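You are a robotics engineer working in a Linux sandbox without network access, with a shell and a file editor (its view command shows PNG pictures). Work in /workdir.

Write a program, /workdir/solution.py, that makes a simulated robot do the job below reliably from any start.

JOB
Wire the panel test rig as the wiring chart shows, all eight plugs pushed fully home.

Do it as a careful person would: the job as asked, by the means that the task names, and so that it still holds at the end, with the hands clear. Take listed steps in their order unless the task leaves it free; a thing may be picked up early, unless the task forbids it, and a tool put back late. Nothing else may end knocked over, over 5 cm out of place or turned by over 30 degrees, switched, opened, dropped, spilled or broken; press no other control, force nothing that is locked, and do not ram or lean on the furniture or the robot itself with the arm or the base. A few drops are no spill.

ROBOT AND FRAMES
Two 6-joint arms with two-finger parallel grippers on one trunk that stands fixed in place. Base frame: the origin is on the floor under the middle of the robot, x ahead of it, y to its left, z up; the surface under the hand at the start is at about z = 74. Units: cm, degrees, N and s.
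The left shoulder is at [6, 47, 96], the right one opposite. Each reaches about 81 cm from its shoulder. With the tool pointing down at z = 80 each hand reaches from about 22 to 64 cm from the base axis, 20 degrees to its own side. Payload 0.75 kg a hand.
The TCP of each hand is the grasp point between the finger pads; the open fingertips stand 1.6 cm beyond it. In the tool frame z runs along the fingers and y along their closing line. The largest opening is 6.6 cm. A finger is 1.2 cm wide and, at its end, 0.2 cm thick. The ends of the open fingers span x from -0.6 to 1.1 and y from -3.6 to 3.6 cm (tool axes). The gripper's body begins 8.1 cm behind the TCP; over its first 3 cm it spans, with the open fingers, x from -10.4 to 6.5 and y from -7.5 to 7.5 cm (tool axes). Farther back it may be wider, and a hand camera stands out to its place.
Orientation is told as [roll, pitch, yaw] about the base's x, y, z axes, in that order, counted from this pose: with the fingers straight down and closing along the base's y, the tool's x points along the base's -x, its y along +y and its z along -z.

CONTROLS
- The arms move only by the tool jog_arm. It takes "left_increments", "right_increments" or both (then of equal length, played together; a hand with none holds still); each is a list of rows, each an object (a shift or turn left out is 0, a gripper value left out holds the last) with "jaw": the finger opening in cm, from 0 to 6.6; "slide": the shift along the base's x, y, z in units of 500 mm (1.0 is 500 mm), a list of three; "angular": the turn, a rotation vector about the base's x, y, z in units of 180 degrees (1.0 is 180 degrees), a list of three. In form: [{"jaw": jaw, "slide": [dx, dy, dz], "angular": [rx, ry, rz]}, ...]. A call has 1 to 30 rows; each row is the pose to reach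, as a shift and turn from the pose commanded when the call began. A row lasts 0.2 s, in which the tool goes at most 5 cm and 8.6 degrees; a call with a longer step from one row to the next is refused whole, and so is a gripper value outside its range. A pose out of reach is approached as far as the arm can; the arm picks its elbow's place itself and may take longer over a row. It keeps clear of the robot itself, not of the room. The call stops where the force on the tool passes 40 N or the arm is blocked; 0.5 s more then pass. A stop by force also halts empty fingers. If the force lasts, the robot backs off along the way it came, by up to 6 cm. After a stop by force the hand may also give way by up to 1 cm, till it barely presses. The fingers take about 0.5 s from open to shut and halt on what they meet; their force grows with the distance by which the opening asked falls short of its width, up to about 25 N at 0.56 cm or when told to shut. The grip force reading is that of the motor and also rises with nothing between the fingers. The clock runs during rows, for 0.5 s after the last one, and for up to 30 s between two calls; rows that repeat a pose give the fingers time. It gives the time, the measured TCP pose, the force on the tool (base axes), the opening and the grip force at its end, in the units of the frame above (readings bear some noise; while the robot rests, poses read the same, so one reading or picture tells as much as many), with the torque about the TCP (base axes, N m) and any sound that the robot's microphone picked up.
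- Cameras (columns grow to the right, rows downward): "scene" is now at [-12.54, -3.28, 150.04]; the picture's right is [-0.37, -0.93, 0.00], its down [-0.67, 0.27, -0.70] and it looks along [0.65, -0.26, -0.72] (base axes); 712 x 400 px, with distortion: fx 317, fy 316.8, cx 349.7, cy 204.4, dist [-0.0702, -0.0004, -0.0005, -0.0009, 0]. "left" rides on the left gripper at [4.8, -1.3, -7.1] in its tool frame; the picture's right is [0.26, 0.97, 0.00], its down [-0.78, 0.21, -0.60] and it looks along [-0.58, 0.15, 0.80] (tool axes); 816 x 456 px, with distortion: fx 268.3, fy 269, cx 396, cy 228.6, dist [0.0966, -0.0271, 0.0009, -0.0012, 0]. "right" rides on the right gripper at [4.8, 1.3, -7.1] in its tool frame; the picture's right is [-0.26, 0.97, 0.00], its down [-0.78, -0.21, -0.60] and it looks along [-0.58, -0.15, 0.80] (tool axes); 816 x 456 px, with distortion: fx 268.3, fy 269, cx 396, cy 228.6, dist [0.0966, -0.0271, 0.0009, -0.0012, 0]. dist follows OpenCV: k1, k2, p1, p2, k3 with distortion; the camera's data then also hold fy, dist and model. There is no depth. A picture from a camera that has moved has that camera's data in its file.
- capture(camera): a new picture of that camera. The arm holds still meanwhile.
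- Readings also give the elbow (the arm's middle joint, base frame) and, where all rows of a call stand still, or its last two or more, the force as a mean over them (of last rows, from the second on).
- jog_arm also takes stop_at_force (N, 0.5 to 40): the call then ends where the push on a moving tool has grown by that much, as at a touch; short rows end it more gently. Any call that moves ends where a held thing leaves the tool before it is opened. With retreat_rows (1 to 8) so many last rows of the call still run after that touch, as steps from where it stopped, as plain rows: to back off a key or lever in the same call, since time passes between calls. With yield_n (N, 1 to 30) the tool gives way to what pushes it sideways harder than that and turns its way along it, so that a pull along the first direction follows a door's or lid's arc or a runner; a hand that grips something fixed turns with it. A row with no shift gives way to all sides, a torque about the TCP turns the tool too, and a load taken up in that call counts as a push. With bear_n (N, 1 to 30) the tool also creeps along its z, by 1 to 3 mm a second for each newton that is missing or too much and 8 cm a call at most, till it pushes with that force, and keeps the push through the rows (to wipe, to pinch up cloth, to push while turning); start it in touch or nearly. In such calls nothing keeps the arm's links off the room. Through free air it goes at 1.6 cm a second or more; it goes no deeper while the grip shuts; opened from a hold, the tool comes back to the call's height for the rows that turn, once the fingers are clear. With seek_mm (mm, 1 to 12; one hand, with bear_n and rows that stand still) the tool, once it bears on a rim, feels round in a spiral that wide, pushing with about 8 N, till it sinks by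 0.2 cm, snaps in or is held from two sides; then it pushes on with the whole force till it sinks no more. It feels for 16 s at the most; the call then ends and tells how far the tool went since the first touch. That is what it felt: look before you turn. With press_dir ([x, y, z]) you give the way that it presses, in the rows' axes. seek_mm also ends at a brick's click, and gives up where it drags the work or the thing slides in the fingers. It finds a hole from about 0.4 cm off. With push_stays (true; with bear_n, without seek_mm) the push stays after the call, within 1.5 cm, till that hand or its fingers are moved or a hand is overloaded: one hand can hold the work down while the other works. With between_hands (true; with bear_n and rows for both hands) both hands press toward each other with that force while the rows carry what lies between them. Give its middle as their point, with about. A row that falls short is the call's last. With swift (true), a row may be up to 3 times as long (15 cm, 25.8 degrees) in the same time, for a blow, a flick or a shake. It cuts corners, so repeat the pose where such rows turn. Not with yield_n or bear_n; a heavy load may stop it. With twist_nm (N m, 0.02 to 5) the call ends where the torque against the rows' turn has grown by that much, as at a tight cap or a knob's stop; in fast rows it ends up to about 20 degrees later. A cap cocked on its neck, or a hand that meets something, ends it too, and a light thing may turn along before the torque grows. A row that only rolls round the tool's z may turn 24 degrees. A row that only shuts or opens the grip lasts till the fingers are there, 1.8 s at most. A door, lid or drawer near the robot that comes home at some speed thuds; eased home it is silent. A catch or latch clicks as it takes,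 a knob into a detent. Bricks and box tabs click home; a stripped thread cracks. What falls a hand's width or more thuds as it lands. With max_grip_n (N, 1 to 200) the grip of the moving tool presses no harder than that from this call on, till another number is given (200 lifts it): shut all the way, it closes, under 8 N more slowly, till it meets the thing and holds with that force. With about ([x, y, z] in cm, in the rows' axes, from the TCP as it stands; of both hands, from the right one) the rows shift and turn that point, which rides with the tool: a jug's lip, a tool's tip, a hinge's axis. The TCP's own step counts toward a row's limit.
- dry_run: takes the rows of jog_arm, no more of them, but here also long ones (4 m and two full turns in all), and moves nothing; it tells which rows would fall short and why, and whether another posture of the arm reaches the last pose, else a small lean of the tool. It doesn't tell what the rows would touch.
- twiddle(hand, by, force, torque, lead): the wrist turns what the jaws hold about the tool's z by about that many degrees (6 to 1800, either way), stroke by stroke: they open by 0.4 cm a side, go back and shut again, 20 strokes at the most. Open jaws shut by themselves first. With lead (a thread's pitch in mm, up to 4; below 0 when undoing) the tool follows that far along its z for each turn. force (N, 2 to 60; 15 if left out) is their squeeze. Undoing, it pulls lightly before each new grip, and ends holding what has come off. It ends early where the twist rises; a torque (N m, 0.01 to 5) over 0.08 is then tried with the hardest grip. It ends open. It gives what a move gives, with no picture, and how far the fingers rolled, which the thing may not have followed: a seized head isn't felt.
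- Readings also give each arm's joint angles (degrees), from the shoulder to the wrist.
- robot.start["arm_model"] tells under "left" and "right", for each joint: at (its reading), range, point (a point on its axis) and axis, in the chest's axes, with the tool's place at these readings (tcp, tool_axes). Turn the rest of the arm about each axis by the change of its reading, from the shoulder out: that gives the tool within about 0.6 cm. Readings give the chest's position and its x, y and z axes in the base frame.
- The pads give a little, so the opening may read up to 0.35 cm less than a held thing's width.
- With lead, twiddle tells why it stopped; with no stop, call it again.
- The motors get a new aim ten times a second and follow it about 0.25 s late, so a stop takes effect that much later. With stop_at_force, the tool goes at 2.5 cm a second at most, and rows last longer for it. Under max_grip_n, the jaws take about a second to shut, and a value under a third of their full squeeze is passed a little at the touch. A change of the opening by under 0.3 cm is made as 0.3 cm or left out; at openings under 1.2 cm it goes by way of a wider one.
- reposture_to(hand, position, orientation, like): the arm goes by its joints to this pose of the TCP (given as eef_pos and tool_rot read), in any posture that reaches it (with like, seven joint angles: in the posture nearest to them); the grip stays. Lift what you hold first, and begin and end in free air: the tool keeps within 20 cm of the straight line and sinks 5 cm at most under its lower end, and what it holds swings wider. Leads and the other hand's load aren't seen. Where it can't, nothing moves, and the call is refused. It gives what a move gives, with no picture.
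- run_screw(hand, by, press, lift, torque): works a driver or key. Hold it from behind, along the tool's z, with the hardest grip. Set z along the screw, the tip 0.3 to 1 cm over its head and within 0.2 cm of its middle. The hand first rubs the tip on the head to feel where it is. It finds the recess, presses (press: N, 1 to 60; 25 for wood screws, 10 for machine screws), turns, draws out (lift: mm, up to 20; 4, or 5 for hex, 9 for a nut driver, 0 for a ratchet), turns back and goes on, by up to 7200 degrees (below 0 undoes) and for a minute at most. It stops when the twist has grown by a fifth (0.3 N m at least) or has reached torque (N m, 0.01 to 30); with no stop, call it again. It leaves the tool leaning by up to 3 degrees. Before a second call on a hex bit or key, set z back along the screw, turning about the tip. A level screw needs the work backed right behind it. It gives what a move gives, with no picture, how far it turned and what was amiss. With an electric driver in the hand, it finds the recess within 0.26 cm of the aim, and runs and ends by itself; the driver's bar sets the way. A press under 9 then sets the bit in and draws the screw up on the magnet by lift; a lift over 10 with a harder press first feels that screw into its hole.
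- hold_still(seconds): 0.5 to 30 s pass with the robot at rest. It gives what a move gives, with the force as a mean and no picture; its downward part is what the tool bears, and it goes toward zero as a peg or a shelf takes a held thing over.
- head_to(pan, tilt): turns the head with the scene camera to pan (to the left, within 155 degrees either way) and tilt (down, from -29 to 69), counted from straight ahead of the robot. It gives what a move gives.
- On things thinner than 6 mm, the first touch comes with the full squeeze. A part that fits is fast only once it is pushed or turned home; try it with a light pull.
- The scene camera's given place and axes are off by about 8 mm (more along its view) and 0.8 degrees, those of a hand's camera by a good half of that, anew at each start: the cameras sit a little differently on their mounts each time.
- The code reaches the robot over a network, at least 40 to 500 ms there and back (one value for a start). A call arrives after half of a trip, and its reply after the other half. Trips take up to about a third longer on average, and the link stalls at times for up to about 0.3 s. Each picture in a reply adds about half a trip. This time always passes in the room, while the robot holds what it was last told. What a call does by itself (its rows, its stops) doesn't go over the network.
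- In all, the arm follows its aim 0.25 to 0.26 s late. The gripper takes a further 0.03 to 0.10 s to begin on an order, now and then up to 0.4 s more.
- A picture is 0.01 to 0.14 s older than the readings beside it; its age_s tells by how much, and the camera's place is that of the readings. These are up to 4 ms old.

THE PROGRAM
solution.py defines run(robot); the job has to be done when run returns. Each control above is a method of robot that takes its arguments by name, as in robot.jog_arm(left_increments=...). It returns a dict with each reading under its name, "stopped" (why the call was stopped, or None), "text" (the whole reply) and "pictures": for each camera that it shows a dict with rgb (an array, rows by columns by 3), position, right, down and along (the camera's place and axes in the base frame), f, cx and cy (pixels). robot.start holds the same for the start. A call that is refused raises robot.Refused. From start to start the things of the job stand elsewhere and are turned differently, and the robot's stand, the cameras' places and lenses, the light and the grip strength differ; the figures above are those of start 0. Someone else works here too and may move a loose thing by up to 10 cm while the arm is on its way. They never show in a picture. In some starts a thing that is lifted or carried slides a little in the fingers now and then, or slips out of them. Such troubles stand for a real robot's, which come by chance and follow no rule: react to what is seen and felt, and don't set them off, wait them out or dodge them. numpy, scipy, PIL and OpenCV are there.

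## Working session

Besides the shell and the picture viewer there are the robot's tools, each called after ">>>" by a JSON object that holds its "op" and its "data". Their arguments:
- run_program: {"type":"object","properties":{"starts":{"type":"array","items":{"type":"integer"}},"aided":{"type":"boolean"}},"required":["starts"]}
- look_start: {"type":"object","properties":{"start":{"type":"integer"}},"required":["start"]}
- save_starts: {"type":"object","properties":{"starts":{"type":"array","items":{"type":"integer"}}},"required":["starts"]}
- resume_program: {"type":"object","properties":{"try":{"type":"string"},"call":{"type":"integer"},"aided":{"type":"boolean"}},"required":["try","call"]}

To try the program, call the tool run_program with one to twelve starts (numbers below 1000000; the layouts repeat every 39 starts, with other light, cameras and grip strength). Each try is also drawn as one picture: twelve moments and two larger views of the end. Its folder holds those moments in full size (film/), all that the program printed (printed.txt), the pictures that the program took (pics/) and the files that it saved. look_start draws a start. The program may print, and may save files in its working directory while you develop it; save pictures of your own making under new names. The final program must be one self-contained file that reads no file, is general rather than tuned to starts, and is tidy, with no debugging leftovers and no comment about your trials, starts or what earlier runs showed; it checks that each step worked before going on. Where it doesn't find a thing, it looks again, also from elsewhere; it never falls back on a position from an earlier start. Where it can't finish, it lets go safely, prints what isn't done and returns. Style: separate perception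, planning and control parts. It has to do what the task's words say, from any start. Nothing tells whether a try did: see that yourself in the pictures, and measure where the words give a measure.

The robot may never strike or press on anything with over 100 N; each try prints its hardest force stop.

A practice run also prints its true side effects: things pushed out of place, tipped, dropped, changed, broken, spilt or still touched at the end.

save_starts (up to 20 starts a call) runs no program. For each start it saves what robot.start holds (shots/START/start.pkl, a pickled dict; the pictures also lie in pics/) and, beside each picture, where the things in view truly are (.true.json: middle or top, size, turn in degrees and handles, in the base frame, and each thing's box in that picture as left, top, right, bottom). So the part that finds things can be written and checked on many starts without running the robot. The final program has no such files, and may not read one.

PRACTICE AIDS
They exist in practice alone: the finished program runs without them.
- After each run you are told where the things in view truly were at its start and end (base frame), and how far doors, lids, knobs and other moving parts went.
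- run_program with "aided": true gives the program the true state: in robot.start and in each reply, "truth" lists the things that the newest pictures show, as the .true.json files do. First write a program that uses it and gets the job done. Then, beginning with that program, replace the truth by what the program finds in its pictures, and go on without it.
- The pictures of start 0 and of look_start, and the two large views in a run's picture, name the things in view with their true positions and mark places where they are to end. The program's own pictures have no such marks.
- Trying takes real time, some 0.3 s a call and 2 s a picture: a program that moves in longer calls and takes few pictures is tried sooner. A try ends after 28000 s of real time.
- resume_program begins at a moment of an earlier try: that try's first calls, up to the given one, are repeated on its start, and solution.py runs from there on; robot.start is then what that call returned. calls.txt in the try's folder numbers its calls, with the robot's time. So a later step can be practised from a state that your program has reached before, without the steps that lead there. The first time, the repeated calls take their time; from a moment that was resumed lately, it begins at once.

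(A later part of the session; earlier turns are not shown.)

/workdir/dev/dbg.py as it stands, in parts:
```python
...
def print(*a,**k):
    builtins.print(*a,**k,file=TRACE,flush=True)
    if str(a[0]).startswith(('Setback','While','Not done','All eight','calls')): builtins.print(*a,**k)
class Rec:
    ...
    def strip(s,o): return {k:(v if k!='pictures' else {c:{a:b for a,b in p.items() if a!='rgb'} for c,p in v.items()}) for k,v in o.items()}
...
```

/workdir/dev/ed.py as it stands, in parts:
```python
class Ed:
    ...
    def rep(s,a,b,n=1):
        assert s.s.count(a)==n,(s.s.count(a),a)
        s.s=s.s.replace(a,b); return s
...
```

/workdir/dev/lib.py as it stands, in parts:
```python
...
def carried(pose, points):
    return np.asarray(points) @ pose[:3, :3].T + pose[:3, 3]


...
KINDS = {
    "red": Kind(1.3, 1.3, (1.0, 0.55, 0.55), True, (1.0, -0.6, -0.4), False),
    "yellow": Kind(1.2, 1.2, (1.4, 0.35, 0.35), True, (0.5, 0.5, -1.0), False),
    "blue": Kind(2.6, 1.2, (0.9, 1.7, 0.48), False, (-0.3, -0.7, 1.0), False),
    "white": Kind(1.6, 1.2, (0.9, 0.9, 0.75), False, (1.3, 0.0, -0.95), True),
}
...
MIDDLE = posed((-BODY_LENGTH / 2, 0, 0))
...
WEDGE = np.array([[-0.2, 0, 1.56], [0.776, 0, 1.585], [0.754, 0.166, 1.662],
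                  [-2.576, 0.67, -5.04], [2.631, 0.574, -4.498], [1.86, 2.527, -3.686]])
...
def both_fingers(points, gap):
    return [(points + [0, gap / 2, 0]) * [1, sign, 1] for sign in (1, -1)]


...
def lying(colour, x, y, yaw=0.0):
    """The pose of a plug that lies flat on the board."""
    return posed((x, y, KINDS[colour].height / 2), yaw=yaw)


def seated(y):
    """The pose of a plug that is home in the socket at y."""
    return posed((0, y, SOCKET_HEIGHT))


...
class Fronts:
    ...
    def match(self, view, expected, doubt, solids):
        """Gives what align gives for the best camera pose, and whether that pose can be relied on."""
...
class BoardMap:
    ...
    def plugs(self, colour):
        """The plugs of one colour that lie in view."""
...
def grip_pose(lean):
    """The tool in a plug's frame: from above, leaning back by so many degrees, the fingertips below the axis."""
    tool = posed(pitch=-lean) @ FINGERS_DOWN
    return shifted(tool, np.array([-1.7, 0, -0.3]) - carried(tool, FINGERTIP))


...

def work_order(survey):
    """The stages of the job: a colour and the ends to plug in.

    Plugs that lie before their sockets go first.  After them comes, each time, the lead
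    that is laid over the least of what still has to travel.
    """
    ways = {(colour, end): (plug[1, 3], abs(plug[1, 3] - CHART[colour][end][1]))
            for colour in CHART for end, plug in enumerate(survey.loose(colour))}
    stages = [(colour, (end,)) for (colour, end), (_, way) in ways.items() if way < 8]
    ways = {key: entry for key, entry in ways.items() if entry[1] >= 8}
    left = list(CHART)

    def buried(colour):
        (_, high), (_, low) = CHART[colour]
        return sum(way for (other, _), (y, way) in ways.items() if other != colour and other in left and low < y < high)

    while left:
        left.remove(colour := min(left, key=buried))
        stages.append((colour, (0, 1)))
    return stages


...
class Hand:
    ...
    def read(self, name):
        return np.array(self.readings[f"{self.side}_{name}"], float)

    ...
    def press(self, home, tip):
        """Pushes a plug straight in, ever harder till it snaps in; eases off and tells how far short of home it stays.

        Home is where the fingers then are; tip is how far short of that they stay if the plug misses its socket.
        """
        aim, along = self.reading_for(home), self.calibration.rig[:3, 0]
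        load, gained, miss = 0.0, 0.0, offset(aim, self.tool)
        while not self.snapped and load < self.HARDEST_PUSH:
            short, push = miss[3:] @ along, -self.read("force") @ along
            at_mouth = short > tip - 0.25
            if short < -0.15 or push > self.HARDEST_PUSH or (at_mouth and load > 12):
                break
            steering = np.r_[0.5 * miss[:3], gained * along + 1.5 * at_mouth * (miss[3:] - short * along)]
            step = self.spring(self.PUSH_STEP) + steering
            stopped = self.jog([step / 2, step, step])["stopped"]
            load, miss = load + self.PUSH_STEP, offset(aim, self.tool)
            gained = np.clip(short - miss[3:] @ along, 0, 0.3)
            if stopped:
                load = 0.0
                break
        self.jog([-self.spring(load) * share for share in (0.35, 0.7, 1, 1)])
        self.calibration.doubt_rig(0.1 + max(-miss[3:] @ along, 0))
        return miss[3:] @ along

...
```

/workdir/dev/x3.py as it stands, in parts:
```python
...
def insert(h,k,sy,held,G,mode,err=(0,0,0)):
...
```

```bash
cd /workdir && cat dev/src/32_plugs.py dev/src/34_board.py dev/dbg.py dev/build.sh dev/odd.sh dev/brief.sh dev/ed.py dev/t38.py
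```

```text
# ---- Plugs ---------------------------------------------------------------------------

LYING_DOUBT = spread([1, 1, 10], [0.5, 0.5, 0.01])
HELD_DOUBT = spread([0.5, 8, 0.3], [0.4, 0.01, 0.3])
SEATED_DOUBT = spread([5, 1, 1], [0.2, 0.02, 0.02])
DROOPING_DOUBT = spread(4, [0.4, 0.1, 0.12])


def between_fingers(pose):
    """A plug's pose in the tool frame once the fingers have centred it and squared it up."""
    lean = np.arctan2(-pose[2, 0], pose[0, 0])
    side = np.sign(pose[1, 1])
    return frame(turn([0, lean, 0]) @ np.diag([1, side, side]), pose[:3, 3] * [1, 0, 1])


def plug_outline(view, camera, parts):
    """Points on the silhouette of a plug's parts for a camera in its frame, with their pixels and normals."""
    hulls = []
    for cloud in parts:
        local = carried(inverse(camera), cloud)
        flat = (local[:, :2] / np.maximum(local[:, 2:], 0.5) * view.focal).astype(np.float32)
        order = cv2.convexHull(flat, returnPoints=False).ravel()
        hulls.append((cloud[order], flat[order]))
    points, directions = [], []
    for corners, flat in hulls:
        both = np.c_[corners, flat][np.r_[:len(flat), 0]]
        way = np.r_[0, np.cumsum(np.linalg.norm(np.diff(both[:, 3:], axis=0), axis=1))]
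        marks = np.linspace(0, way[-1], int(np.clip(way[-1] / 1.5, 12, 200)), endpoint=False)
        behind, here, ahead = (np.stack([np.interp((marks + lead) % way[-1], way, column) for column in both.T], 1)
                               for lead in (-0.7, 0, 0.7))
        keep = here[:, 0] > 0.08 - BODY_LENGTH - SLEEVE_LENGTH
        for other in (other for _, other in hulls if other is not flat):
            keep &= [cv2.pointPolygonTest(other, (float(u), float(v)), True) < -1.5 for u, v in here[:, 3:]]
        points.append(here[keep, :3])
        directions.append((ahead - behind)[keep, :3])
    points, directions = np.concatenate(points), np.concatenate(directions)
    pixels = view.project(camera, points)
    return points, pixels, normals_of(view.project(camera, points + 0.1 * directions) - pixels)


def fit_plug(view, image, camera, parts, guess, doubt, reaches=(8, 5, 3, 2, 2)):
    """Fits a plug's pose to the silhouette of its parts in an image made from the view.

    Camera and guess share a frame; doubt is the covariance of the guess in the plug's own axes,
    about the middle of its body.  Gives the pose and the share of the outline that agrees.
    """
    prior, clear = np.linalg.inv(doubt), cv2.erode(view.clear, disc(3), borderValue=0)

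    def plug(step):
        return guess @ MIDDLE @ nudged(np.eye(4), step) @ inverse(MIDDLE)

    state = np.zeros(6)
    for reach in reaches:
        points, pixels, normals = plug_outline(view, inverse(plug(state)) @ camera, parts)
        shown = sampled(clear, pixels[None])[0] > 0.99 if len(points) else np.zeros(0, bool)
        if shown.sum() < 12:
            return guess, 0.0
        points, pixels, normals = points[shown], pixels[shown], normals[shown]
        misses, strengths = find_edges(image, pixels, normals, reach)
        slopes = normal_slopes(lambda step: view.project(camera, carried(plug(state + step), points)), normals)
        trust = np.clip(strengths / max(0.5 * np.median(strengths), 2.0), 0, 1) ** 2
        step = np.zeros(6)
        for width in np.geomspace(reach, max(reach / 3, 0.7), 4):
            weights = trust / (1 + ((misses - slopes @ step) / width) ** 2) ** 2 / (3 * width ** 2)
            step = np.linalg.solve(slopes.T @ (slopes * weights[:, None]) + prior,
                                   slopes.T @ (weights * misses) - prior @ state)
        state += step
    return plug(state), np.mean((np.abs(misses - slopes @ step) < 1.2) & (strengths > 1.5))


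def visible_parts(colour):
    """The parts of a loose plug that stand out from their surroundings."""
    return PARTS[colour][:3 if KINDS[colour].pale else 2]


def fit_lying(view, colour, guess):
    """How a plug lies on the board, from a guess that may be some way off along its length."""
    fit = partial(fit_plug, view, view.channel(colour), view.pose, visible_parts(colour))
    fits = [fit(guess @ posed((x, 0, 0)), LYING_DOUBT, (5, 3, 2, 2)) for x in (0, -0.5, 0.5)]
    return max(fits, key=lambda found: found[1])


def fit_held(view, mount, colour, expected):
    """How a plug sits between the fingers, where it may have slid or swung."""
    pale = KINDS[colour].pale
    fit = partial(fit_plug, view, view.tones() if pale else view.channel(colour), mount, visible_parts(colour))
    fits = [fit(expected @ MIDDLE @ posed((x, 0, z), pitch=pitch) @ inverse(MIDDLE), HELD_DOUBT)
            for x, z, pitch in itertools.product((0, -0.5, 0.5), (0, -0.4, 0.4), (0, -12, 12))]
    best, _ = max(fits, key=lambda found: found[1] - 0.12 * apart(found[0], expected))
    slid, still = fit(best, HELD_DOUBT, (3, 3, 2, 2, 2)), fit(expected, HELD_DOUBT / 25, (4, 3, 2, 2))
    return still if pale and still[1] > slid[1] - 0.08 else slid  # a pale outline is too faint to trust on its own


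def fit_plugged(view, colour, seat):
    """How a plug sits in its socket: home and straight, or standing out and drooping."""
    image = view.tones() if KINDS[colour].pale else view.channel(colour)
    fit = partial(fit_plug, view, image, view.pose, PARTS[colour][:2])
    home = fit(seat, SEATED_DOUBT)
    out = max((fit(shifted(seat, [-gap, 0, 0]), DROOPING_DOUBT) for gap in (0.4, 0.8)), key=lambda found: found[1])
    return home if home[1] > out[1] - 0.1 else out


# ---- The leads on the board ----------------------------------------------------------

Sighting = namedtuple("Sighting", "colour pose quality")


class BoardMap:
    """A picture redrawn from straight above, as the share of each cell that each lead's colour fills."""

    CELL, CORNER, SIZE = 0.1, np.array([-32.0, -46.0, 0.5]), (320, 920)
    POINTS = CORNER + CELL * np.stack([*np.indices(SIZE), np.zeros(SIZE)], -1)

    def __init__(self, view, plugs=()):
        self.view = view
        usable = cv2.erode(view.clear * ~view.covered(view.pose, solids_of(plugs)), disc(7), borderValue=0)
        pixels = view.project(view.pose, self.POINTS)
        self.framed, top = sampled(usable, pixels) > 0.99, sampled(blurred(view.rgb, 0.6), pixels)
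        usual = np.median(top[self.framed], 0) if self.framed.any() else np.ones(3)
        self.shown = self.framed & (top.max(2) > 0.3 * usual.max())
        top[~self.shown] = usual
        ground = cv2.medianBlur(top.astype(np.uint8), 71).astype(np.float32)
        red, green, blue = np.log((top + 10) / (ground + 10)).transpose(2, 0, 1)
        shares = {"red": red - green - 0.3 * np.maximum(green - blue, 0),
                  "yellow": green - blue - 0.2 * np.maximum(red - green, 0),
                  "blue": (blue - red) / 0.7,
                  "white": np.expm1(np.minimum(red, 1.5 * blue + 0.1))}
        self.shares = {colour: np.maximum(share, 0) * self.shown for colour, share in shares.items()}

    def stencil(self, colour, spot, yaw, half):
        """The cells that a plug with its middle at a spot fills, with the first piece of its cable."""
        pose = lying(colour, *spot[:2], yaw) @ inverse(MIDDLE)
        body, sleeve, tip = PARTS[colour]
        cable = np.array(list(itertools.product((-2.2, 0), (-0.1, 0.1), (-0.1, 0)))) + [sleeve[:, 0].min(), 0, 0]
        eye, canvas = self.view.pose[:3, 3], np.zeros((2 * half + 1,) * 2, np.float32)
        for cloud, value in ((tip, 0.5 * KINDS[colour].pale), (body[::5], 1), (sleeve[::4], 1), (cable, 2)):
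            rays = carried(pose, cloud) - eye
            cells = (eye + rays * (spot[2] - eye[2]) / rays[:, 2:] - spot)[:, 1::-1] / self.CELL + half
            cv2.fillConvexPoly(canvas, cv2.convexHull(np.round(cells * 8).astype(np.int32)), value, shift=3)
        return canvas

    def plug_near(self, colour, spot):
        """The plug that best explains the colour about a spot, if one does and it is in full view."""
        half, slack = 52, 12
        row, column = np.clip(np.round((spot - self.CORNER)[:2] / self.CELL), 0, np.array(self.SIZE) - 1).astype(int)
        spot, size = self.POINTS[row, column], 2 * (half + slack) + 1
        share, shown, framed = (np.pad(layer, half + slack)[row:row + size, column:column + size].astype(np.float32)
                                for layer in (self.shares[colour], self.shown, self.framed))
        level = max(blurred(share, 2.5)[half:-half, half:-half].max(), 0.3)
        evidence = (np.minimum(share / level, 1) - 0.35) * shown
        matches = []
        for yaw in range(0, 360, 12):
            stencil = self.stencil(colour, spot, yaw, half)
            scores = cv2.matchTemplate(evidence.astype(np.float32), stencil, cv2.TM_CCORR)
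            down, right = np.unravel_index(scores.argmax(), scores.shape)
            in_view = framed[down:, right:][:len(stencil), :len(stencil)][stencil > 0].mean()
            matches.append((scores.max(), *(spot[:2] + (np.array([down, right]) - slack) * self.CELL), yaw, in_view))
        score, x, y, yaw, in_view = max(matches)
        if score <= 0 or in_view <= 0.85:
            return None
        pose, quality = fit_lying(self.view, colour, lying(colour, x, y, yaw) @ inverse(MIDDLE))
        return Sighting(colour, pose, quality) if quality > 0.5 else None

    def plugs(self, colour):
        """The plugs of one colour that lie in view."""
        kernel = disc(12).astype(np.float32)
        fullness = cv2.filter2D(self.shares[colour], -1, kernel / kernel.sum())
        found = []
        for _ in range(5):
            if fullness.max() < 0.5:
                break
            spot = self.POINTS[np.unravel_index(fullness.argmax(), fullness.shape)]
            fullness[np.linalg.norm(self.POINTS - spot, axis=2) < 1.2] = 0
            plug = self.plug_near(colour, spot)
            if plug:
                found.append(plug)
                local = np.abs(carried(inverse(plug.pose @ MIDDLE), self.POINTS))
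                fullness[(local[..., 0] < 2.8) & (local[..., 1] < KINDS[colour].width / 2 + 0.7)] = 0
        return found


class Survey:
    """What several pictures of the board show together: the loose plugs, and the cells that each lead covers."""

    def __init__(self):
        self.sightings = []
        self.covers = {colour: np.zeros(BoardMap.SIZE, bool) for colour in KINDS}
        self.shown = np.zeros(BoardMap.SIZE, bool)

    def add(self, board):
        self.shown |= board.shown
        for colour in KINDS:
            self.covers[colour] |= board.shares[colour] > 0.35
            self.sightings += board.plugs(colour)

    def loose(self, colour, count=2):
        """The poses of the so many most certain plugs of a colour, from left to right."""
        poses = []
        for plug in sorted(self.sightings, key=lambda plug: -plug.quality):
            if plug.colour == colour and all(apart(plug.pose @ MIDDLE, pose @ MIDDLE) > 1.2 for pose in poses):
                poses.append(plug.pose)
        return sorted(poses[:count], key=lambda pose: -pose[1, 3])




# ---- development instrumentation
import pickle, time, traceback
np.set_printoptions(suppress=True,precision=2,linewidth=200)
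import builtins
TRACE=open('trace.txt','w')
def print(*a,**k):
    builtins.print(*a,**k,file=TRACE,flush=True)
    if str(a[0]).startswith(('Setback','While','Not done','All eight','calls')): builtins.print(*a,**k)
class Rec:
    def __init__(s,robot):
        s._r=robot; s.start=robot.start; s.Refused=robot.Refused; s.log=[('start',{},s.strip(robot.start))]; s.truth=robot.start.get('truth'); s.n=0; s.pics=0; s.views=[]; s.rig=None; s.note(robot.start)
    def note(s,o):
        if o.get('truth'):
            s.truth=o['truth']
            for t in s.truth:
                if 'rig' in t['name']: s.rig=posed((*t['centre'][:2],75),yaw=t['yaw']+90)@posed((8.95,0,0))
    def strip(s,o): return {k:(v if k!='pictures' else {c:{a:b for a,b in p.items() if a!='rgb'} for c,p in v.items()}) for k,v in o.items()}
    def __getattr__(s,name):
        def f(**kw):
            o=getattr(s._r,name)(**kw); s.log.append((name,kw,s.strip(o))); s.n+=1; s.note(o); s.pics+=name=='capture'
            ex=[l[:200] for l in o.get('text','').split('\n') if l and not l.startswith(('left_','right_','time','chest','head','stops so far')) and 'joints allow' not in l] if name!='capture' else []
            if ex and ex!=['heard: snap']: print(f'   #{s.n}',ex)
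            return o
        return f
def deg(d): return np.r_[np.degrees(d[:3]),d[3:]]
def pp(P): return '(%.2f %.2f %.2f | %.1f %.1f %.1f)'%(*P[:3,3],*Rotation.from_matrix(P[:3,:3]).as_euler('xyz',degrees=True))
def truths(k):
    if R.rig is None: return ''
    return 'TRUE '+' '.join('(%.2f %.2f %.2f|%d %d)'%(*carried(inverse(R.rig),t['centre']),t['yaw']+90-heading(R.rig),t['tilt']) for t in R.truth if t['name']==k+' plug')
def wrap(cls,name,after=None,before=None):
    f=getattr(cls,name)
    def g(*a,**k):
        if before: before(*a,**k)
        o=f(*a,**k)
        if after: after(o,*a,**k)
        return o
    setattr(cls,name,g)
def _b(h,v,tool,joints,plugs): v.exp=h.calibration.camera(h.side,tool,joints)
def _a(o,h,v,tool,joints,plugs): print(f'   #{R.n} pic{R.pics} {h.side[0]} like {o[0]:.3f} ink {o[1]:.1f}',deg(offset(v.pose,v.exp)),'' if v.located else 'NOT LOCATED')
wrap(Hand,'locate',_a,_b)
wrap(Hand,'picture',lambda v,h: R.views.append((R.pics,R.n,h.side,{'pose':v.pose,'gap':v.gap},h.mount)))
wrap(Hand,'look',lambda v,h,p: R.views[-1][3].update(pose=v.pose))
wrap(Job,'find_rig',lambda o,j: print('rig',pp(j.calibration.rig),'true',R.rig is not None and pp(R.rig)))
wrap(Job,'survey',lambda S,j,c: print(f"#{R.n} t={j.hands['left'].readings['time']:.0f} pic{R.pics} survey",' '.join(f"{p.colour[0]}({p.pose[0,3]:.1f},{p.pose[1,3]:.1f},{heading(p.pose):.0f},q{p.quality:.1f})" for p in S.sightings)))
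wrap(Planner,'next_move',lambda m,*a: print('MOVE',m and f"{m.colour} {m.side} lean {m.lean} {pp(m.plug)} -> {pp(m.goal)} end {m.end}"))
wrap(BoardMap,'plug_near',lambda p,b,k,spot: b.view.pose[2,3]<25 and print('   hover',p and f'{pp(p.pose)} q{p.quality:.2f}',truths(k)))
wrap(Job,'grasp',lambda o,j,h,m: print(f'   #{R.n} took gap {h.gap} held',deg(offset(grip_pose(m.lean)@h.held,np.eye(4)))))
wrap(Job,'look_at_held',lambda o,j,h,m: print('   held change',deg(offset(inverse(STATE['held'])@h.held,np.eye(4))),'plug',pp(h.fingers@h.held),truths(m.colour)),lambda j,h,m: STATE.update(held=h.held))
def _pb(h,*a): STATE['press']=h; STATE['trace']=[]; print('   before press',pp(h.fingers@h.held),'F %.0f'%-h.read('force')[0])
def _pa(o,h,*a): STATE['press']=None; print(f'   #{R.n} press',bool(h.snapped or o<.1),' '.join(STATE['trace']),pp(h.fingers@h.held),h.gap)
wrap(Hand,'press',_pa,_pb)
wrap(Hand,'jog',lambda o,h,*a,**k: STATE.get('press') is h and STATE['trace'].append('%.2f/%.0f%s'%((h.fingers@h.held)[0,3],-h.read('force')[0],'*' if 'snap' in str(o.get('heard')) else '')))
wrap(Hand,'move',lambda o,h,*a,**k: k.get('pace')==0.2 and print('   creep (%.2f %.2f %.2f)'%tuple((h.fingers@h.held)[:3,3]),end=''))
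_fp=fit_plugged
def fit_plugged(view,k,seat):
    o=_fp(view,k,seat); print('   inspect',k,pp(o[0]),'q%.2f'%o[1],truths(k)); return o
_fh=fit_held
def fit_held(*a):
    o=_fh(*a); print('   heldfit q%.2f'%o[1]); return o
wrap(Hand,'bear_down',lambda o,h,f: print(f'   #{R.n} brace',pp(h.fingers@frame(place=FINGERTIP)),h.read('force')))
wrap(Job,'clear',None,lambda j,h: h.fingers[2,3]<3 and h.gap<.5 and print('   unbrace',pp(h.fingers@frame(place=FINGERTIP)),h.read('force')))
STATE={}
_run=run
def run(robot):
    global R
    R=Rec(robot); t=time.process_time()
    try: _run(R)
    except Exception: traceback.print_exc(); print(traceback.format_exc())
    finally:
        import resource
        print('calls',R.n,'MB',resource.getrusage(0).ru_maxrss//1024,'pics',R.pics,'cpu',round(time.process_time()-t),'time',max(l[2].get('time') or 0 for l in R.log))
        pickle.dump(R.log,open('log.pkl','wb')); pickle.dump([(i,n,s,d['pose'],d['gap'],m) for i,n,s,d,m in R.views],open('views.pkl','wb'))
#!/bin/bash
# build.sh [extra files]: library parts + extras -> solution.py ; library alone -> dev/lib.py
cd /workdir
cat dev/src/[1-5]*.py > dev/lib.py
cat dev/lib.py "$@" > solution.py
python3 -c "import ast;ast.parse(open('solution.py').read())"
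#!/bin/bash
# odd.sh RUN : like brief.sh, but only what is unusual
/workdir/dev/brief.sh $1 | sed -E 's/ [rbwy][LR](\/[0-9]+)?\([-0-9,]*\)>\([-0-9,]*\)/./g; s/\([-0-9,]*\)!(\{B\})?\[ok [0-9]+st (1[0-9]|2[0-6])N -?0\.[01][0-9]\*\]/\1/g' | grep -v -E "All eight|calls |^$"
#!/bin/bash
# brief.sh RUN : the short story of each try
for d in /workdir/runs/$1*; do echo "== $(basename $d)"; python3 - $d <<'P'
import sys,re,os
o=[];m=''
for l in open(sys.argv[1]+('/trace.txt' if os.path.exists(sys.argv[1]+'/trace.txt') else '/printed.txt')):
    l=l.rstrip()
    if l.startswith('MOVE'):
        g=re.match(r'MOVE (\w)\w* (\w)\w* lean (\d+) \((\S+) (\S+) \S+ \| \S+ \S+ (\S+)\) -> \((\S+) (\S+) \S+ \| (\S+) .* end (\w+)',l)
        o.append(' '+(f"{g[1]}{g[2].upper()}{'' if g[3]=='20' else '/'+g[3]}({float(g[4]):.0f},{float(g[5]):.0f},{float(g[6]):.0f})"+(f">({float(g[7]):.0f},{float(g[8]):.0f})" if g[10]=='None' else '!') if g else 'NOMOVE'))
    elif ' press ' in l and '#' in l:
        t=re.findall(r'(-?\d+\.\d+)/(-?\d+)(\*?)',l); o.append(f"[{'ok' if 'True' in l else 'MISS'} {len(t)-1}st {max(int(a[1]) for a in t)}N {t[-1][0]}{'*' if '*' in l else ''}]")
    elif 'inspect' in l:
        g=re.search(r'\((\S+) .* q(\S+)',l)
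        if float(g[1])<-.12 or float(g[2])<.7: o.append(f'<insp {g[1]} q{g[2]}>')
    elif 'hover' in l:
        g=re.search(r' q(\S+)',l)
        if not g or float(g[1])<.85: o.append(f'<hover {g and g[1]}>')
    elif 'heldfit' in l:
        if float(l.split('q')[1])<.6: o.append('<'+l.strip()+'>')
    elif 'held change' in l:
        v=[float(a) for a in re.search(r'\[(.*?)\]',l)[1].split()]
        if abs(v[1])>4 or max(map(abs,v[3:]))>.25: o.append(f'<held {v[1]:.0f}deg {v[3]:.2f} {v[5]:.2f}>')
    elif 'NOT LOCATED' in l:
        g=re.search(r'(pic\d+) \w like (\S+) ink (\S+)',l)
        if float(g[3])>.3: o.append(f'<{g[1]} like {g[2]} ink {g[3]}>')
    elif 'unbrace' in l: pass
    elif ' brace ' in l: o.append('{B}')
    elif ' like ' in l or 'took gap' in l or 'survey' in l or 'before press' in l or l.startswith('rig'): pass
    else: o.append('\n  '+l[:220]+'\n')
print(''.join(o).replace('\n\n','\n'))
P
done
class Ed:
    def __init__(s,p): s.p='/workdir/dev/'+p; s.s=open(s.p).read()
    def rep(s,a,b,n=1):
        assert s.s.count(a)==n,(s.s.count(a),a)
        s.s=s.s.replace(a,b); return s
    def cut(s,a,b,new):
        i=s.s.index(a); j=s.s.index(b,i) if b else len(s.s); s.s=s.s[:i]+new+s.s[j:]; return s
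    def __enter__(s): return s
    def __exit__(s,t,*a):
        if t is None: open(s.p,'w').write(s.s)
import glob,re,os,collections,numpy as np,sys,pickle
T=collections.defaultdict(list)
for d in sorted(glob.glob('runs/02[1-9]_*')+glob.glob('runs/03*')):
    if not os.path.exists(d+'/log.pkl') or '024_start82' in d: continue
    if len(sys.argv)>1 and d[5:8]<sys.argv[1]: continue
    L=pickle.load(open(d+'/log.pkl','rb'))
    f=d+'/trace.txt' if os.path.exists(d+'/trace.txt') else d+'/printed.txt'
    for l in open(f):
        if l.startswith('MOVE'):
            g=re.match(r'MOVE (\w+) (\w+) lean (\d+) .* -> \((\S+) (\S+) \S+ \| (\S+) ',l)
            if g: key=(g[1],float(g[5]),g[2])
        elif ' press ' in l and '#' in l:
            t=re.findall(r'(-?\d+\.\d+)/(-?\d+)(\*?)',l); n=int(re.search(r'#(\d+)',l)[1])
            if float(t[0][0])>-.55 or len(t)<3: continue
            p=[float(a) for a in re.search(r'\((\S+) (\S+) (\S+) \| (\S+) (\S+) (\S+)\)',l).groups()]
            s=key[2]; F=np.array([L[i][2][s+'_force'] for i in (n-2,n-1)]).mean(0); dz=L[n-1][2][s+'_eef_pos'][2]-L[n][2][s+'_eef_pos'][2]
            pk=max(int(a[1]) for a in t)
            T[key].append((pk,'*' in l,p[1]-key[1],p[2]-3.2+dz,p[4],p[5],*F))
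np.set_printoptions(suppress=True,precision=2,linewidth=200)
print('key n | peak dy dz pitch yaw Fx Fy Fz')
for k in sorted(T):
    A=np.array(T[k],float); hard=(A[:,0]>26)|(A[:,1]==0)
    print(k,'easy',(~hard).sum(),A[~hard].mean(0)[[0,2,3,4,5,6,7,8]],'sd',A[~hard].std(0)[[2,3]])
    for a in A[hard]: print('        hard',a[[0,1,2,3,4,5,6,7,8]])
```

```bash
cd /workdir && cat dev/src/30_view.py dev/src/40_arm.py
```

```text
# ======================================================================================
# Perception
# ======================================================================================

class View:
    """A picture from a hand camera, with its lens and the opening of the fingers in it."""

    ray_grids = {}

    def __init__(self, picture, gap):
        self.rgb = np.asarray(picture["rgb"], np.float32)
        self.grey = self.rgb.mean(2)
        self.focal = np.array([picture["f"], picture.get("fy", picture["f"])], float)
        self.centre = np.array([picture["cx"], picture["cy"]], float)
        self.lens = np.array(picture.get("dist", [0] * 5), float)
        self.gap = gap
        self.pose = None                                   # the camera in the rig's frame
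        self.located = False                               # whether the box fronts bear that pose out
        self.clear = np.ones(self.grey.shape, np.float32)  # 0 where a finger is in the way

    def project(self, camera, points):
        """The pixels of points for a camera posed in their frame; far outside if not in view."""
        local = (np.asarray(points) - camera[:3, 3]) @ camera[:3, :3]
        depth = np.maximum(local[..., 2], 1e-3)
        x, y = local[..., 0] / depth, local[..., 1] / depth
        k1, k2, p1, p2, k3 = self.lens
        square = np.minimum(x * x + y * y, 4.0)
        radial = 1 + square * (k1 + square * (k2 + square * k3))
        pixels = np.stack([x * radial + 2 * p1 * x * y + p2 * (square + 2 * x * x),
                           y * radial + 2 * p2 * x * y + p1 * (square + 2 * y * y)], -1) * self.focal + self.centre
        pixels[(local[..., 2] < 0.5) | (square > 3.2)] = -1e4
        return pixels

    def rays(self):
        """For each pixel, x and y of its ray at depth 1."""
        key = (*self.focal, *self.centre, *self.lens)
        if key not in View.ray_grids:
            matrix = np.array([[self.focal[0], 0, self.centre[0]], [0, self.focal[1], self.centre[1]], [0, 0, 1]])
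            pixels = np.mgrid[:self.grey.shape[0], :self.grey.shape[1]][::-1].reshape(2, -1).T
            rays = cv2.undistortPointsIter(pixels[:, None].astype(float), matrix, self.lens, None, None, (3, 12, 1e-9))
            View.ray_grids[key] = rays.reshape(*self.grey.shape, 2).astype(np.float32)
        return View.ray_grids[key]

    def covered(self, camera, solids):
        """Which pixels the convex hulls of these point clouds cover."""
        scale, half = 280, 560
        canvas = np.zeros((2 * half, 2 * half), np.float32)
        for points in solids:
            local = carried(inverse(camera), points)
            flat = np.clip(local[:, :2] / np.maximum(local[:, 2:], 0.15), -50, 50) * scale + half
            if local[:, 2].max() > 0.5:
                cv2.fillConvexPoly(canvas, cv2.convexHull(np.round(flat * 8).astype(np.int32)), 1.0, shift=3)
        return sampled(canvas, self.rays() * scale + half) > 0.5

    def mask_fingers(self, mount):
        self.clear = (~self.covered(mount, both_fingers(np.r_[WEDGE, KNUCKLE], self.gap))).astype(np.float32)

    def channel(self, colour):
        """The picture in the mix of colours in which a plug is brighter than the board."""
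        return blurred(self.rgb @ np.float32(KINDS[colour].mix), 0.7)

    def tones(self):
        """Brightness and warmth of colour, alike in light and in shadow."""
        return np.log(blurred(self.rgb, 0.9) + 10) @ np.float32([[15, 70], [15, 0], [15, -70]])


def find_edges(image, pixels, normals, reach):
    """How far along each normal the image falls (with several channels: changes) most steeply, and by how much."""
    steps = np.arange(-reach - 1, reach + 1.01, 0.5)
    profile = sampled(image, pixels[:, None] + steps[None, :, None] * normals[:, None], float("nan"))
    fall, steps = profile[:, :-2] - profile[:, 2:], steps[1:-1]
    if fall.ndim == 3:
        fall = np.linalg.norm(fall, axis=2)
    outside = np.isnan(fall).any(1)
    fall = np.nan_to_num(fall)
    best = (fall * np.exp(-0.5 * (steps / reach) ** 2))[:, 1:-1].argmax(1) + 1
    before, peak, after = (fall[np.arange(len(fall)), best + k] for k in (-1, 0, 1))
    between = np.clip(0.5 * (before - after) / np.minimum(before - 2 * peak + after, -1e-6), -1, 1)
    return steps[best] + 0.5 * between, np.where(outside, 0, np.maximum(peak, 0))


def normals_of(tangents):
    return np.c_[tangents[:, 1], -tangents[:, 0]] / (np.linalg.norm(tangents, axis=1, keepdims=True) + 1e-12)


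def normal_slopes(project, normals):
    """How far points move along their normals for each unit of a pose step."""
    still = project(np.zeros(6))
    return np.stack([((project(step) - still) * normals).sum(1) / 1e-4 for step in np.eye(6) * 1e-4], 1)


# ---- The camera on its hand, from the edges of the fingers ---------------------------

def finger_edges(gap, share):
    """Points on the fingers' edges, from the tip up to a share of their length, and their directions."""
    points, directions, middles = [], [], []
    for corners in both_fingers(WEDGE, gap):
        for first, second, begin, end, count in ((0, 3, 0.02, 0.85 * share, 40), (0, 1, 0.15, 0.85, 10),
                                                 (2, 5, 0.03, 0.7 * share, 40)):
            edge = corners[second] - corners[first]
            points.append(corners[first] + np.linspace(begin, end, count)[:, None] * edge)
            directions.append(np.tile(edge, (count, 1)))
            middles.append(np.tile(corners[[0, 1, 3, 5]].mean(0), (count, 1)))
    return [np.concatenate(part) for part in (points, directions, middles)]


def fit_mount(views, side):
    """The camera in the frame of the fingers: of the fits from many guesses, the one that most edges agree with."""
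    drawn = nominal_mount(side)
    images = [-np.log(blurred(view.grey, 0.9) + 25) for view in views]
    fits = [refine_mount(views, images, shifted(drawn, shift), drawn)
            for shift in itertools.product((0, -0.8, 0.8), repeat=3)]
    return max(fits, key=lambda fit: fit[1])[0]


def refine_mount(views, images, mount, drawn):
    """Fits a guess at the camera's seat to the fingers' edges; gives it with the share of them that agree."""
    prior = np.linalg.inv(spread(0.45, 0.5))
    for reach, share in ((24, 0.45), (16, 0.6), (10, 0.8), (6, 1), (4, 1), (3, 1), (2, 1)):
        found = []
        for view, image in zip(views, images):
            points, directions, middles = finger_edges(view.gap, share)
            pixels = view.project(mount, points)
            normals = normals_of(view.project(mount, points + 0.01 * directions) - pixels)
            inward = view.project(mount, points + 0.05 * (middles - points)) - pixels
            normals *= -np.sign((normals * inward).sum(1))[:, None]
            slopes = normal_slopes(lambda step: view.project(nudged(mount, step), points), normals)
            found.append((slopes, *find_edges(image, pixels, normals, reach)))
        slopes, misses, strengths = (np.concatenate(part) for part in zip(*found))
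        step = np.zeros(6)
        for width in np.geomspace(reach, max(reach / 5, 0.5), 6):
            weights = np.clip(strengths / 0.2, 0, 1) ** 2 / (1 + ((misses - slopes @ step) / width) ** 2) ** 2
            weights /= 5 * max(width, 1) ** 2
            step = np.linalg.solve(slopes.T @ (slopes * weights[:, None]) + prior,
                                   slopes.T @ (weights * misses) + prior @ offset(drawn, mount))
        mount = nudged(mount, step)
    return mount, np.mean((np.abs(misses - slopes @ step) < 1) & (strengths > 0.05))


# ---- The camera in the rig's frame, from the print and the sockets -------------------

class Fronts:
    """A drawing of the box fronts, and ways to match a picture with it."""

    LEFT, TOP, CELL, SIZE = 32.0, 8.0, 0.01, (640, 6240)
    Level = namedtuple("Level", "cell ink points near")

    def __init__(self):
        drawing = np.zeros(self.SIZE, np.uint8)
        for outlines in itertools.chain(self.letters(), self.sockets()):
            cells = [np.round((([self.LEFT, self.TOP] - line) / self.CELL - 0.5) * 8) for line in outlines]
            cv2.fillPoly(drawing, [line.astype(np.int32) for line in cells], 255, shift=3)
        self.levels = {}
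        for factor in (4, 8, 16):
            cell = self.CELL * factor
            ink = cv2.resize(drawing, None, fx=1 / factor, fy=1 / factor, interpolation=cv2.INTER_AREA)
            ink = ink.astype(np.float32) / 255
            rows, columns = np.indices(ink.shape) + 0.5
            points = np.stack([0 * rows, self.LEFT - columns * cell, self.TOP - rows * cell], -1)
            near = cv2.dilate((ink > 0.1).astype(np.float32), disc(0.6 / cell))
            self.levels[factor] = self.Level(cell, ink, points, near)

    @staticmethod
    def letters():
        for text, middle, foot, height in LABELS:
            pens = np.cumsum([0] + [FONT[c][0] + KERNING.get(text[i:i + 2], 0) for i, c in enumerate(text)])
            for letter, pen in zip(text, pens - pens[-1] / 2):
                outlines = [np.array([point.split(",") for point in line.split()], float) for line in FONT[letter][1:]]
                yield [[middle, foot] + (line + [pen, 0]) * [-1, 1] * height / 50 for line in outlines]

    @staticmethod
    def sockets():
        angles = np.linspace(0, 2 * np.pi, 24, endpoint=False)
        circle, square = np.c_[np.cos(angles), np.sin(angles)], np.array([[1, 1], [1, -1], [-1, -1], [-1, 1]])
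        for colour, ends in CHART.items():
            for _, y in ends:
                yield [[y, SOCKET_HEIGHT] + (circle if KINDS[colour].round else square) * SOCKET_SIZES[colour] / 2]

    @staticmethod
    def darkness(view, hidden):
        """How much darker each pixel is than its surroundings, and where that can be trusted."""
        paper = cv2.morphologyEx(blurred(view.grey, 1.0), cv2.MORPH_CLOSE, disc(35))
        usable = cv2.erode(view.clear * ~hidden, disc(7), borderValue=0)
        return np.clip(1 - view.grey / np.maximum(paper, 1), 0, 1), usable

    def search(self, view, dark, guess, doubt):
        """The few camera poses, within the doubt about a guess, under which the picture looks most like the drawing."""
        level, wide = self.levels[16], np.minimum(2.5 * np.sqrt(np.diag(doubt)), [0.11, 0.11, 0.11, 13, 18, 5])
        if wide[3:].max() < 0.7:
            return [guess]
        depths, rolls, yaws = (step * np.arange(-(count := int(wide[axis] / step + 0.3)), count + 1)
                               for axis, step in ((3, 1.0), (0, 0.05), (2, 0.1)))
        pad = ((wide[:3:-1] + 0.5) / level.cell).astype(int)
        rows, columns = np.indices(np.array(level.ink.shape) + 2 * pad) - pad[:, None, None] + 0.5
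        points = np.stack([0 * rows, self.LEFT - columns * level.cell, self.TOP - rows * level.cell], -1)
        pattern = (blurred(level.ink, 0.8) - blurred(level.ink, 4)).astype(np.float32)
        found = []
        for depth, roll, yaw in itertools.product(depths, rolls, yaws):
            camera = nudged(guess, np.array([roll, 0, yaw, depth, 0, 0]))
            pixels = view.project(camera, points)
            usable = sampled(dark[1], pixels)
            seen = sampled(dark[0], pixels) * usable
            seen = (blurred(seen, 0.8) - blurred(seen, 4)) * usable
            energy = cv2.matchTemplate(seen ** 2, level.near, cv2.TM_CCORR)
            scores = cv2.matchTemplate(seen, pattern, cv2.TM_CCORR) / np.sqrt(np.maximum(energy, 0) + 2)
            down, right = (np.array(np.unravel_index(scores.argmax(), scores.shape)) - pad) * level.cell
            found.append((scores.max(), shifted(camera, [0, right, down])))
        return [camera for _, camera in sorted(found, key=lambda entry: -entry[0])[:4]]

    @staticmethod
    def as_seen(view, dark, camera, ink, points, near, cell):
        """The drawing, blurred as much as fits the picture best."""
        pixels = view.project(camera, points)
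        chosen = (sampled(dark[1], pixels) > 0.99) & (near > 0)
        if chosen.sum() < 20:
            return ink
        seen, rays = sampled(dark[0], pixels)[chosen], points[chosen] - camera[:3, 3]
        grain = np.median(rays @ camera[:3, 2]) / view.focal[0] / cell
        slant = min(np.median(np.linalg.norm(rays, axis=1) / np.linalg.norm(rays[:, :2], axis=1)), 3)
        options = [cv2.GaussianBlur(ink, (0, 0), sigmaX=max(size * grain, 0.5), sigmaY=max(size * grain * slant, 0.5))
                   for size in (0.45, 0.7, 1.0, 1.4)]
        return max(options, key=lambda option: option[chosen] @ seen / (np.linalg.norm(option[chosen]) + 1e-6))

    def align(self, view, dark, camera, expected, doubt, rough=False):
        """Refines a camera pose; gives it with its covariance, the likeness and the ink seen (cm2)."""
        prior = np.linalg.inv(doubt)
        for factor, blur in ((16, 0.5), (16, 0.3)) * rough + ((16, 0.2), (8, 0.1), (4, 0.04)):
            whole = self.levels[factor]
            shown = np.flatnonzero((sampled(dark[1], view.project(camera, whole.points[::3, ::3])) > 0).any(0))
            if not len(shown):
                return camera, doubt, 0.0, 0.0
            part = np.s_[:, max(3 * shown[0] - 12, 0):3 * shown[-1] + 15]
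            cell, points, near = whole.cell, whole.points[part], whole.near[part]
            ink = self.as_seen(view, dark, camera, whole.ink[part], points, near, cell)
            slope_z, slope_y = np.gradient(-ink / cell)
            for _ in range(4):
                pixels = view.project(camera, points)
                usable = (sampled(dark[1], pixels) > 0.99) * near
                chosen, seen = usable > 0, sampled(dark[0], pixels)
                if (ink * usable).sum() * cell ** 2 < 0.1:
                    return camera, doubt, 0.0, 0.0
                real, drawn, along_y, along_z = (blurred(image * usable, blur / cell)[chosen]
                                                 for image in (seen, ink, slope_y, slope_z))
                misses = real / max(real @ drawn / (drawn @ drawn), 0.3) - drawn
                rays = points[chosen] - camera[:3, 3]
                pulls = np.c_[-(along_y * rays[:, 1] + along_z * rays[:, 2]) / rays[:, 0], along_y, along_z]
                slopes = np.c_[np.cross(rays, pulls), pulls]
                local = np.zeros(usable.shape, np.float32)
                local[chosen] = misses ** 2
                local = (blurred(local, 0.25 / cell) / np.maximum(blurred(usable, 0.25 / cell), 1e-3))[chosen]
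                noise = max(np.median(local), 1e-4)
                density = view.focal.prod() * np.abs(rays[:, 0]) / np.maximum(rays @ camera[:3, 2], 1) ** 3
                weights = np.minimum(density, blur ** -2) * cell ** 2 / (30 * noise) / (1 + (local / (4 * noise)) ** 2)
                covariance = np.linalg.inv(slopes.T @ (slopes * weights[:, None]) + prior)
                camera = nudged(camera, covariance @ (slopes.T @ (weights * misses) + prior @ offset(expected, camera)))
        return camera, covariance, np.corrcoef(real, drawn)[0, 1], (ink * usable).sum() * cell ** 2

    def match(self, view, expected, doubt, solids):
        """Gives what align gives for the best camera pose, and whether that pose can be relied on."""
        dark = self.darkness(view, view.covered(expected, solids))
        guesses = self.search(view, dark, expected, doubt)
        searched = len(guesses) > 1
        fit = max((self.align(view, dark, guess, expected, doubt, searched) for guess in guesses),
                  key=lambda fit: fit[2])
        if searched:
            fit = self.align(view, self.darkness(view, view.covered(fit[0], solids)), fit[0], expected, doubt)
        likeness, ink = fit[2:]
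        if searched:
            return *fit, (likeness > 0.87 and ink > 3) or (likeness > 0.96 and ink > 1.5)
        return *fit, likeness > 0.8 and ink > 0.3


# ---- The arms, and how they differ from their readings -------------------------------

class Arm:
    """The kinematics of one arm, in the base frame."""

    def __init__(self, start, side):
        model = start["arm_model"][side]
        chest = frame(np.array(start["chest axes"], float).T, start["chest position"])
        self.used = [i for i, axis in enumerate(model["axis"]) if np.any(axis)]
        axes = np.array(model["axis"])[self.used] @ chest[:3, :3].T
        self.axes = axes / np.linalg.norm(axes, axis=1, keepdims=True)
        self.points = carried(chest, np.array(model["point"])[self.used])
        self.zero = np.radians(model["at"])[self.used]
        self.limits = np.radians(model["range"])[self.used]
        self.tool = chest @ frame(Rotation.from_matrix(np.array(model["tool_axes"]).T).as_matrix(), model["tcp"])

    def chain(self, joints):
        """The tool's pose and the joints' axes and points at these joint angles."""
        pose, axes, points = np.eye(4), [], []
        for axis, point, angle in zip(self.axes, self.points, joints - self.zero):
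            axes.append(pose[:3, :3] @ axis)
            points.append(carried(pose, point))
            pose = pose @ hinge(axis, point, angle)
        return pose @ self.tool, np.array(axes), np.array(points)

    def solve(self, tool, joints=None):
        """Joint angles for a tool pose, and the degrees left to the nearest limit (negative: out of reach)."""
        joints = self.zero.copy() if joints is None else joints.copy()
        scale = np.r_[[20.0] * 3, [1.0] * 3]
        for _ in range(40):
            pose, axes, points = self.chain(joints)
            miss = offset(tool, pose) * scale
            if np.abs(miss).max() < 0.01:
                return joints, np.degrees(min((joints - self.limits[:, 0]).min(), (self.limits[:, 1] - joints).min()))
            slopes = np.c_[axes, np.cross(axes, pose[:3, 3] - points)].T * scale[:, None]
            step = np.linalg.solve(slopes.T @ slopes + 0.5 * np.eye(len(joints)), slopes.T @ miss)
            joints += step / max(1.0, np.abs(step).max() / 0.3)
        return joints, -90.0


class Calibration:
    """A Kalman filter for where the rig stands and for each arm's joint offsets, sag and camera seat."""

    RIG = slice(0, 6)
    ARM = {"left": slice(6, 24), "right": slice(24, 42)}
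    ARM_DOUBT = np.r_[np.radians([1.5, 1.5, 1.5, 3, 3, 3]), np.radians([0.1, 1, 1.5, 1.5, 1.5, 0.1]),
                      np.radians([0.3] * 3), [0.15] * 3]
    DRIFT = np.r_[np.radians([0.03, 0.03, 0.03, 0.1, 0.1, 0.1]), np.zeros(12)]
    VIEW_DOUBT = spread(0.08, 0.03)

    def __init__(self, arms, rig):
        self.arms, self.mounts = arms, {side: nominal_mount(side) for side in SIDES}
        self.start_over(rig)

    def start_over(self, rig):
        """Forgets all but that the rig stands somewhere about this pose."""
        self.origin, self.state = rig, np.zeros(42)
        self.covariance = np.diag(np.r_[0.003, 0.003, 0, 0, 0, 0.5, self.ARM_DOUBT, self.ARM_DOUBT] ** 2)
        self.doubt_rig(10)

    def doubt_rig(self, distance):
        """Allows for the rig having slid by about so many cm."""
        self.covariance[self.RIG, self.RIG] += spread([0, 0, min(1.5 * distance, 5)], [distance, distance, 0])

    @property
    def rig(self):
        return nudged(self.origin, self.state[self.RIG])

    def camera(self, side, tool, joints, state=None):
        """The camera in the rig's frame when the arm reads this tool pose and these joint angles."""
        state = self.state if state is None else state
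        offsets, sag, seat = state[self.ARM[side]].reshape(3, 6)
        _, axes, points = self.arms[side].chain(joints)
        levers = np.cross(axes, carried(tool, [0, 0, -9]) - points)[:, 2] / 50
        pose = inverse(nudged(self.origin, state[self.RIG]))
        for axis, point, angle in zip(axes, points, offsets + sag * levers):
            pose = pose @ hinge(axis, point, angle)
        return pose @ tool @ nudged(self.mounts[side], seat)

    def fingers(self, side, tool, joints):
        """The true tool frame in the rig's frame for these readings."""
        return self.camera(side, tool, joints) @ inverse(self.mounts[side])

    def reading_for(self, side, fingers, joints=None):
        """The tool pose to read when the fingers are truly there, and the degrees left to a joint limit."""
        tool = self.rig @ fingers
        for _ in range(3):
            joints, margin = self.arms[side].solve(tool, joints)
            tool = tool @ inverse(self.fingers(side, tool, joints)) @ fingers
            if margin == -90:
                joints = None
        return tool, margin

    def expect(self, side, tool, joints, state=None):
        """The camera's expected pose, its slopes by the state, and its covariance."""
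        state = self.state if state is None else state
        camera = self.camera(side, tool, joints, state)
        slopes = np.zeros((6, len(state)))
        for i in np.r_[self.RIG, self.ARM[side]]:
            slopes[:, i] = offset(self.camera(side, tool, joints, state + 1e-5 * np.eye(len(state))[i]), camera) / 1e-5
        return camera, slopes, slopes @ self.covariance @ slopes.T + self.VIEW_DOUBT

    def age(self, side, distance):
        """Allows for the play that an arm picks up as it moves."""
        part = self.ARM[side]
        self.covariance[part, part] += np.diag(self.DRIFT ** 2) * min(distance / 5, 2.0)

    def learn(self, side, tool, joints, camera, covariance):
        """Takes in a camera pose that was fitted to a picture with the expectation as its prior."""
        state = self.state
        for _ in range(3):
            expected, slopes, doubt = self.expect(side, tool, joints, state)
            if state is self.state:
                first_doubt = doubt
            gain = self.covariance @ slopes.T @ np.linalg.inv(doubt)
            state = self.state + gain @ (offset(camera, expected) + slopes @ (state - self.state))
        information = np.linalg.inv(covariance) - np.linalg.inv(first_doubt)
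        covariance = np.linalg.inv(information + np.linalg.inv(doubt))
        self.state, self.covariance = state, self.covariance - gain @ (doubt - covariance) @ gain.T
```

```bash
cd /workdir/dev && cp -r src src_v2 && python3 - <<'E'
from ed import Ed
with Ed('src/50_hand.py') as e:
    e.rep('''            at_mouth = short > tip - 0.25
            if short < -0.15 or push > self.HARDEST_PUSH or (at_mouth and load > 12):
                break
            steering = np.r_[0.5 * miss[:3], gained * along + 1.5 * at_mouth * (miss[3:] - short * along)]
''','''            if short < -0.15 or push > self.HARDEST_PUSH or (short > tip - 0.25 and load > 12):
                break
            steering = np.r_[0.5 * miss[:3], gained * along + 1.5 * (miss[3:] - short * along)]
''')
with Ed('src/45_plan.py') as e:
    e.rep('''def work_order(survey):''','''def fouls(tool, gap, plugs):
    """Whether fingers that come straight down to a pose, so far open, would strike one of these plugs."""
    edges = np.linspace(WEDGE[:3], WEDGE[3:], 16).reshape(-1, 3)
    points = carried(tool, np.concatenate(both_fingers(edges, gap)))
    return any((np.abs(points - (pose @ MIDDLE)[:3, 3]) < [2.0, KINDS[colour].width / 2 + 0.3, 1.0]).all(1).any()
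               for colour, pose in plugs)


def work_order(survey):''')
E
cd /workdir && cat > dev/t41.py <<'E'
import sys,glob,re,os
sys.path.insert(0,'dev')
exec(open('dev/lib.py').read())
def fouls2(tool,gap,plugs):
    edges = np.linspace(WEDGE[:3], WEDGE[3:], 16).reshape(-1, 3)
    P = carried(tool, np.concatenate(both_fingers(edges, gap)))
    P=P[P[:,2]<4.2]
    best=9
    for c,pose in plugs:
        d=np.abs(P[:,:2]-(pose@MIDDLE)[:2,3])-[1.4,KINDS[c].width/2]
        best=min(best,np.linalg.norm(np.maximum(d,0),axis=1).min())
    return best
out=[]
for d in sorted(glob.glob('runs/0[12]*')+glob.glob('runs/03*')):
    f=d+'/trace.txt' if os.path.exists(d+'/trace.txt') else d+'/printed.txt'
    if not os.path.exists(f): continue
    S=[];pend=None
    for l in open(f):
        g=re.match(r'MOVE (\w+) (\w+) lean (\d+) \((\S+) (\S+) \S+ \| \S+ \S+ (\S+)\) -> \((\S+) (\S+) \S+ \| (\S+) .* end (\w+)',l)
        if g:
            c=g[1]; p=lying(c,float(g[4]),float(g[5]),float(g[6]))
            out.append((fouls2(p@grip_pose(int(g[3])),KINDS[c].width+2,S),d,l.strip()[:90]))
            pend=(c,seated(float(g[8]))) if g[10]!='None' else None
        elif ' press True' in l and pend: S.append(pend); pend=None
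out.sort()
print(len(out))
for o in out[:12]: print('%.2f'%o[0],o[1],o[2])
E
dev/build.sh && python3 dev/t41.py
```

```text
770
0.31 runs/031_start142 MOVE white right lean 30 (-0.91 -14.24 0.60 | -0.0 0.1 1.3) -> (0.00 -25.00 3.20 | 0.0 0.0
0.32 runs/031_start142 MOVE white right lean 30 (-0.95 -14.16 0.60 | -0.0 0.1 3.3) -> (0.00 -25.00 3.20 | 0.0 0.0
0.34 runs/031_start142 MOVE white right lean 20 (-0.93 -14.19 0.60 | -0.0 0.1 2.9) -> (0.00 -25.00 3.20 | 0.0 0.0
0.34 runs/031_start142 MOVE white right lean 20 (-0.96 -14.20 0.60 | -0.0 0.1 2.0) -> (0.00 -25.00 3.20 | 0.0 0.0
3.02 runs/015_start11 MOVE yellow right lean 0 (-7.00 -21.35 0.60 | 0.0 -0.0 -37.2) -> (-7.50 1.00 0.60 | 0.0 0.
3.42 runs/023_start63 MOVE blue right lean 20 (-4.98 -3.45 0.60 | 0.3 0.1 0.9) -> (0.00 -18.00 3.20 | 0.0 0.0 0.
3.65 runs/024_start82 MOVE white right lean 20 (-5.55 -14.30 0.60 | 0.0 0.2 9.5) -> (0.00 -25.00 3.20 | 0.0 0.0 
3.67 runs/025_start82 MOVE blue right lean 20 (-4.31 2.89 0.60 | 0.1 0.0 38.8) -> (0.00 -1.80 3.20 | 0.0 0.0 0.0
3.73 runs/021_start66 MOVE blue right lean 20 (-4.81 -3.62 0.60 | 0.2 0.2 -10.3) -> (0.00 -18.00 3.20 | 0.0 0.0 
3.80 runs/023_start63 MOVE blue right lean 20 (-4.74 2.01 0.60 | 0.2 0.0 34.5) -> (0.00 -1.80 3.20 | 0.0 0.0 0.0
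3.86 runs/024_start87 MOVE blue right lean 20 (-4.59 2.39 0.60 | 0.0 0.0 34.9) -> (0.00 -1.80 3.20 | 0.0 0.0 0.0
3.86 runs/022_start59 MOVE blue right lean 20 (-4.50 2.86 0.60 | 0.2 -0.0 37.7) -> (0.00 -1.80 3.20 | 0.0 0.0 0.
```

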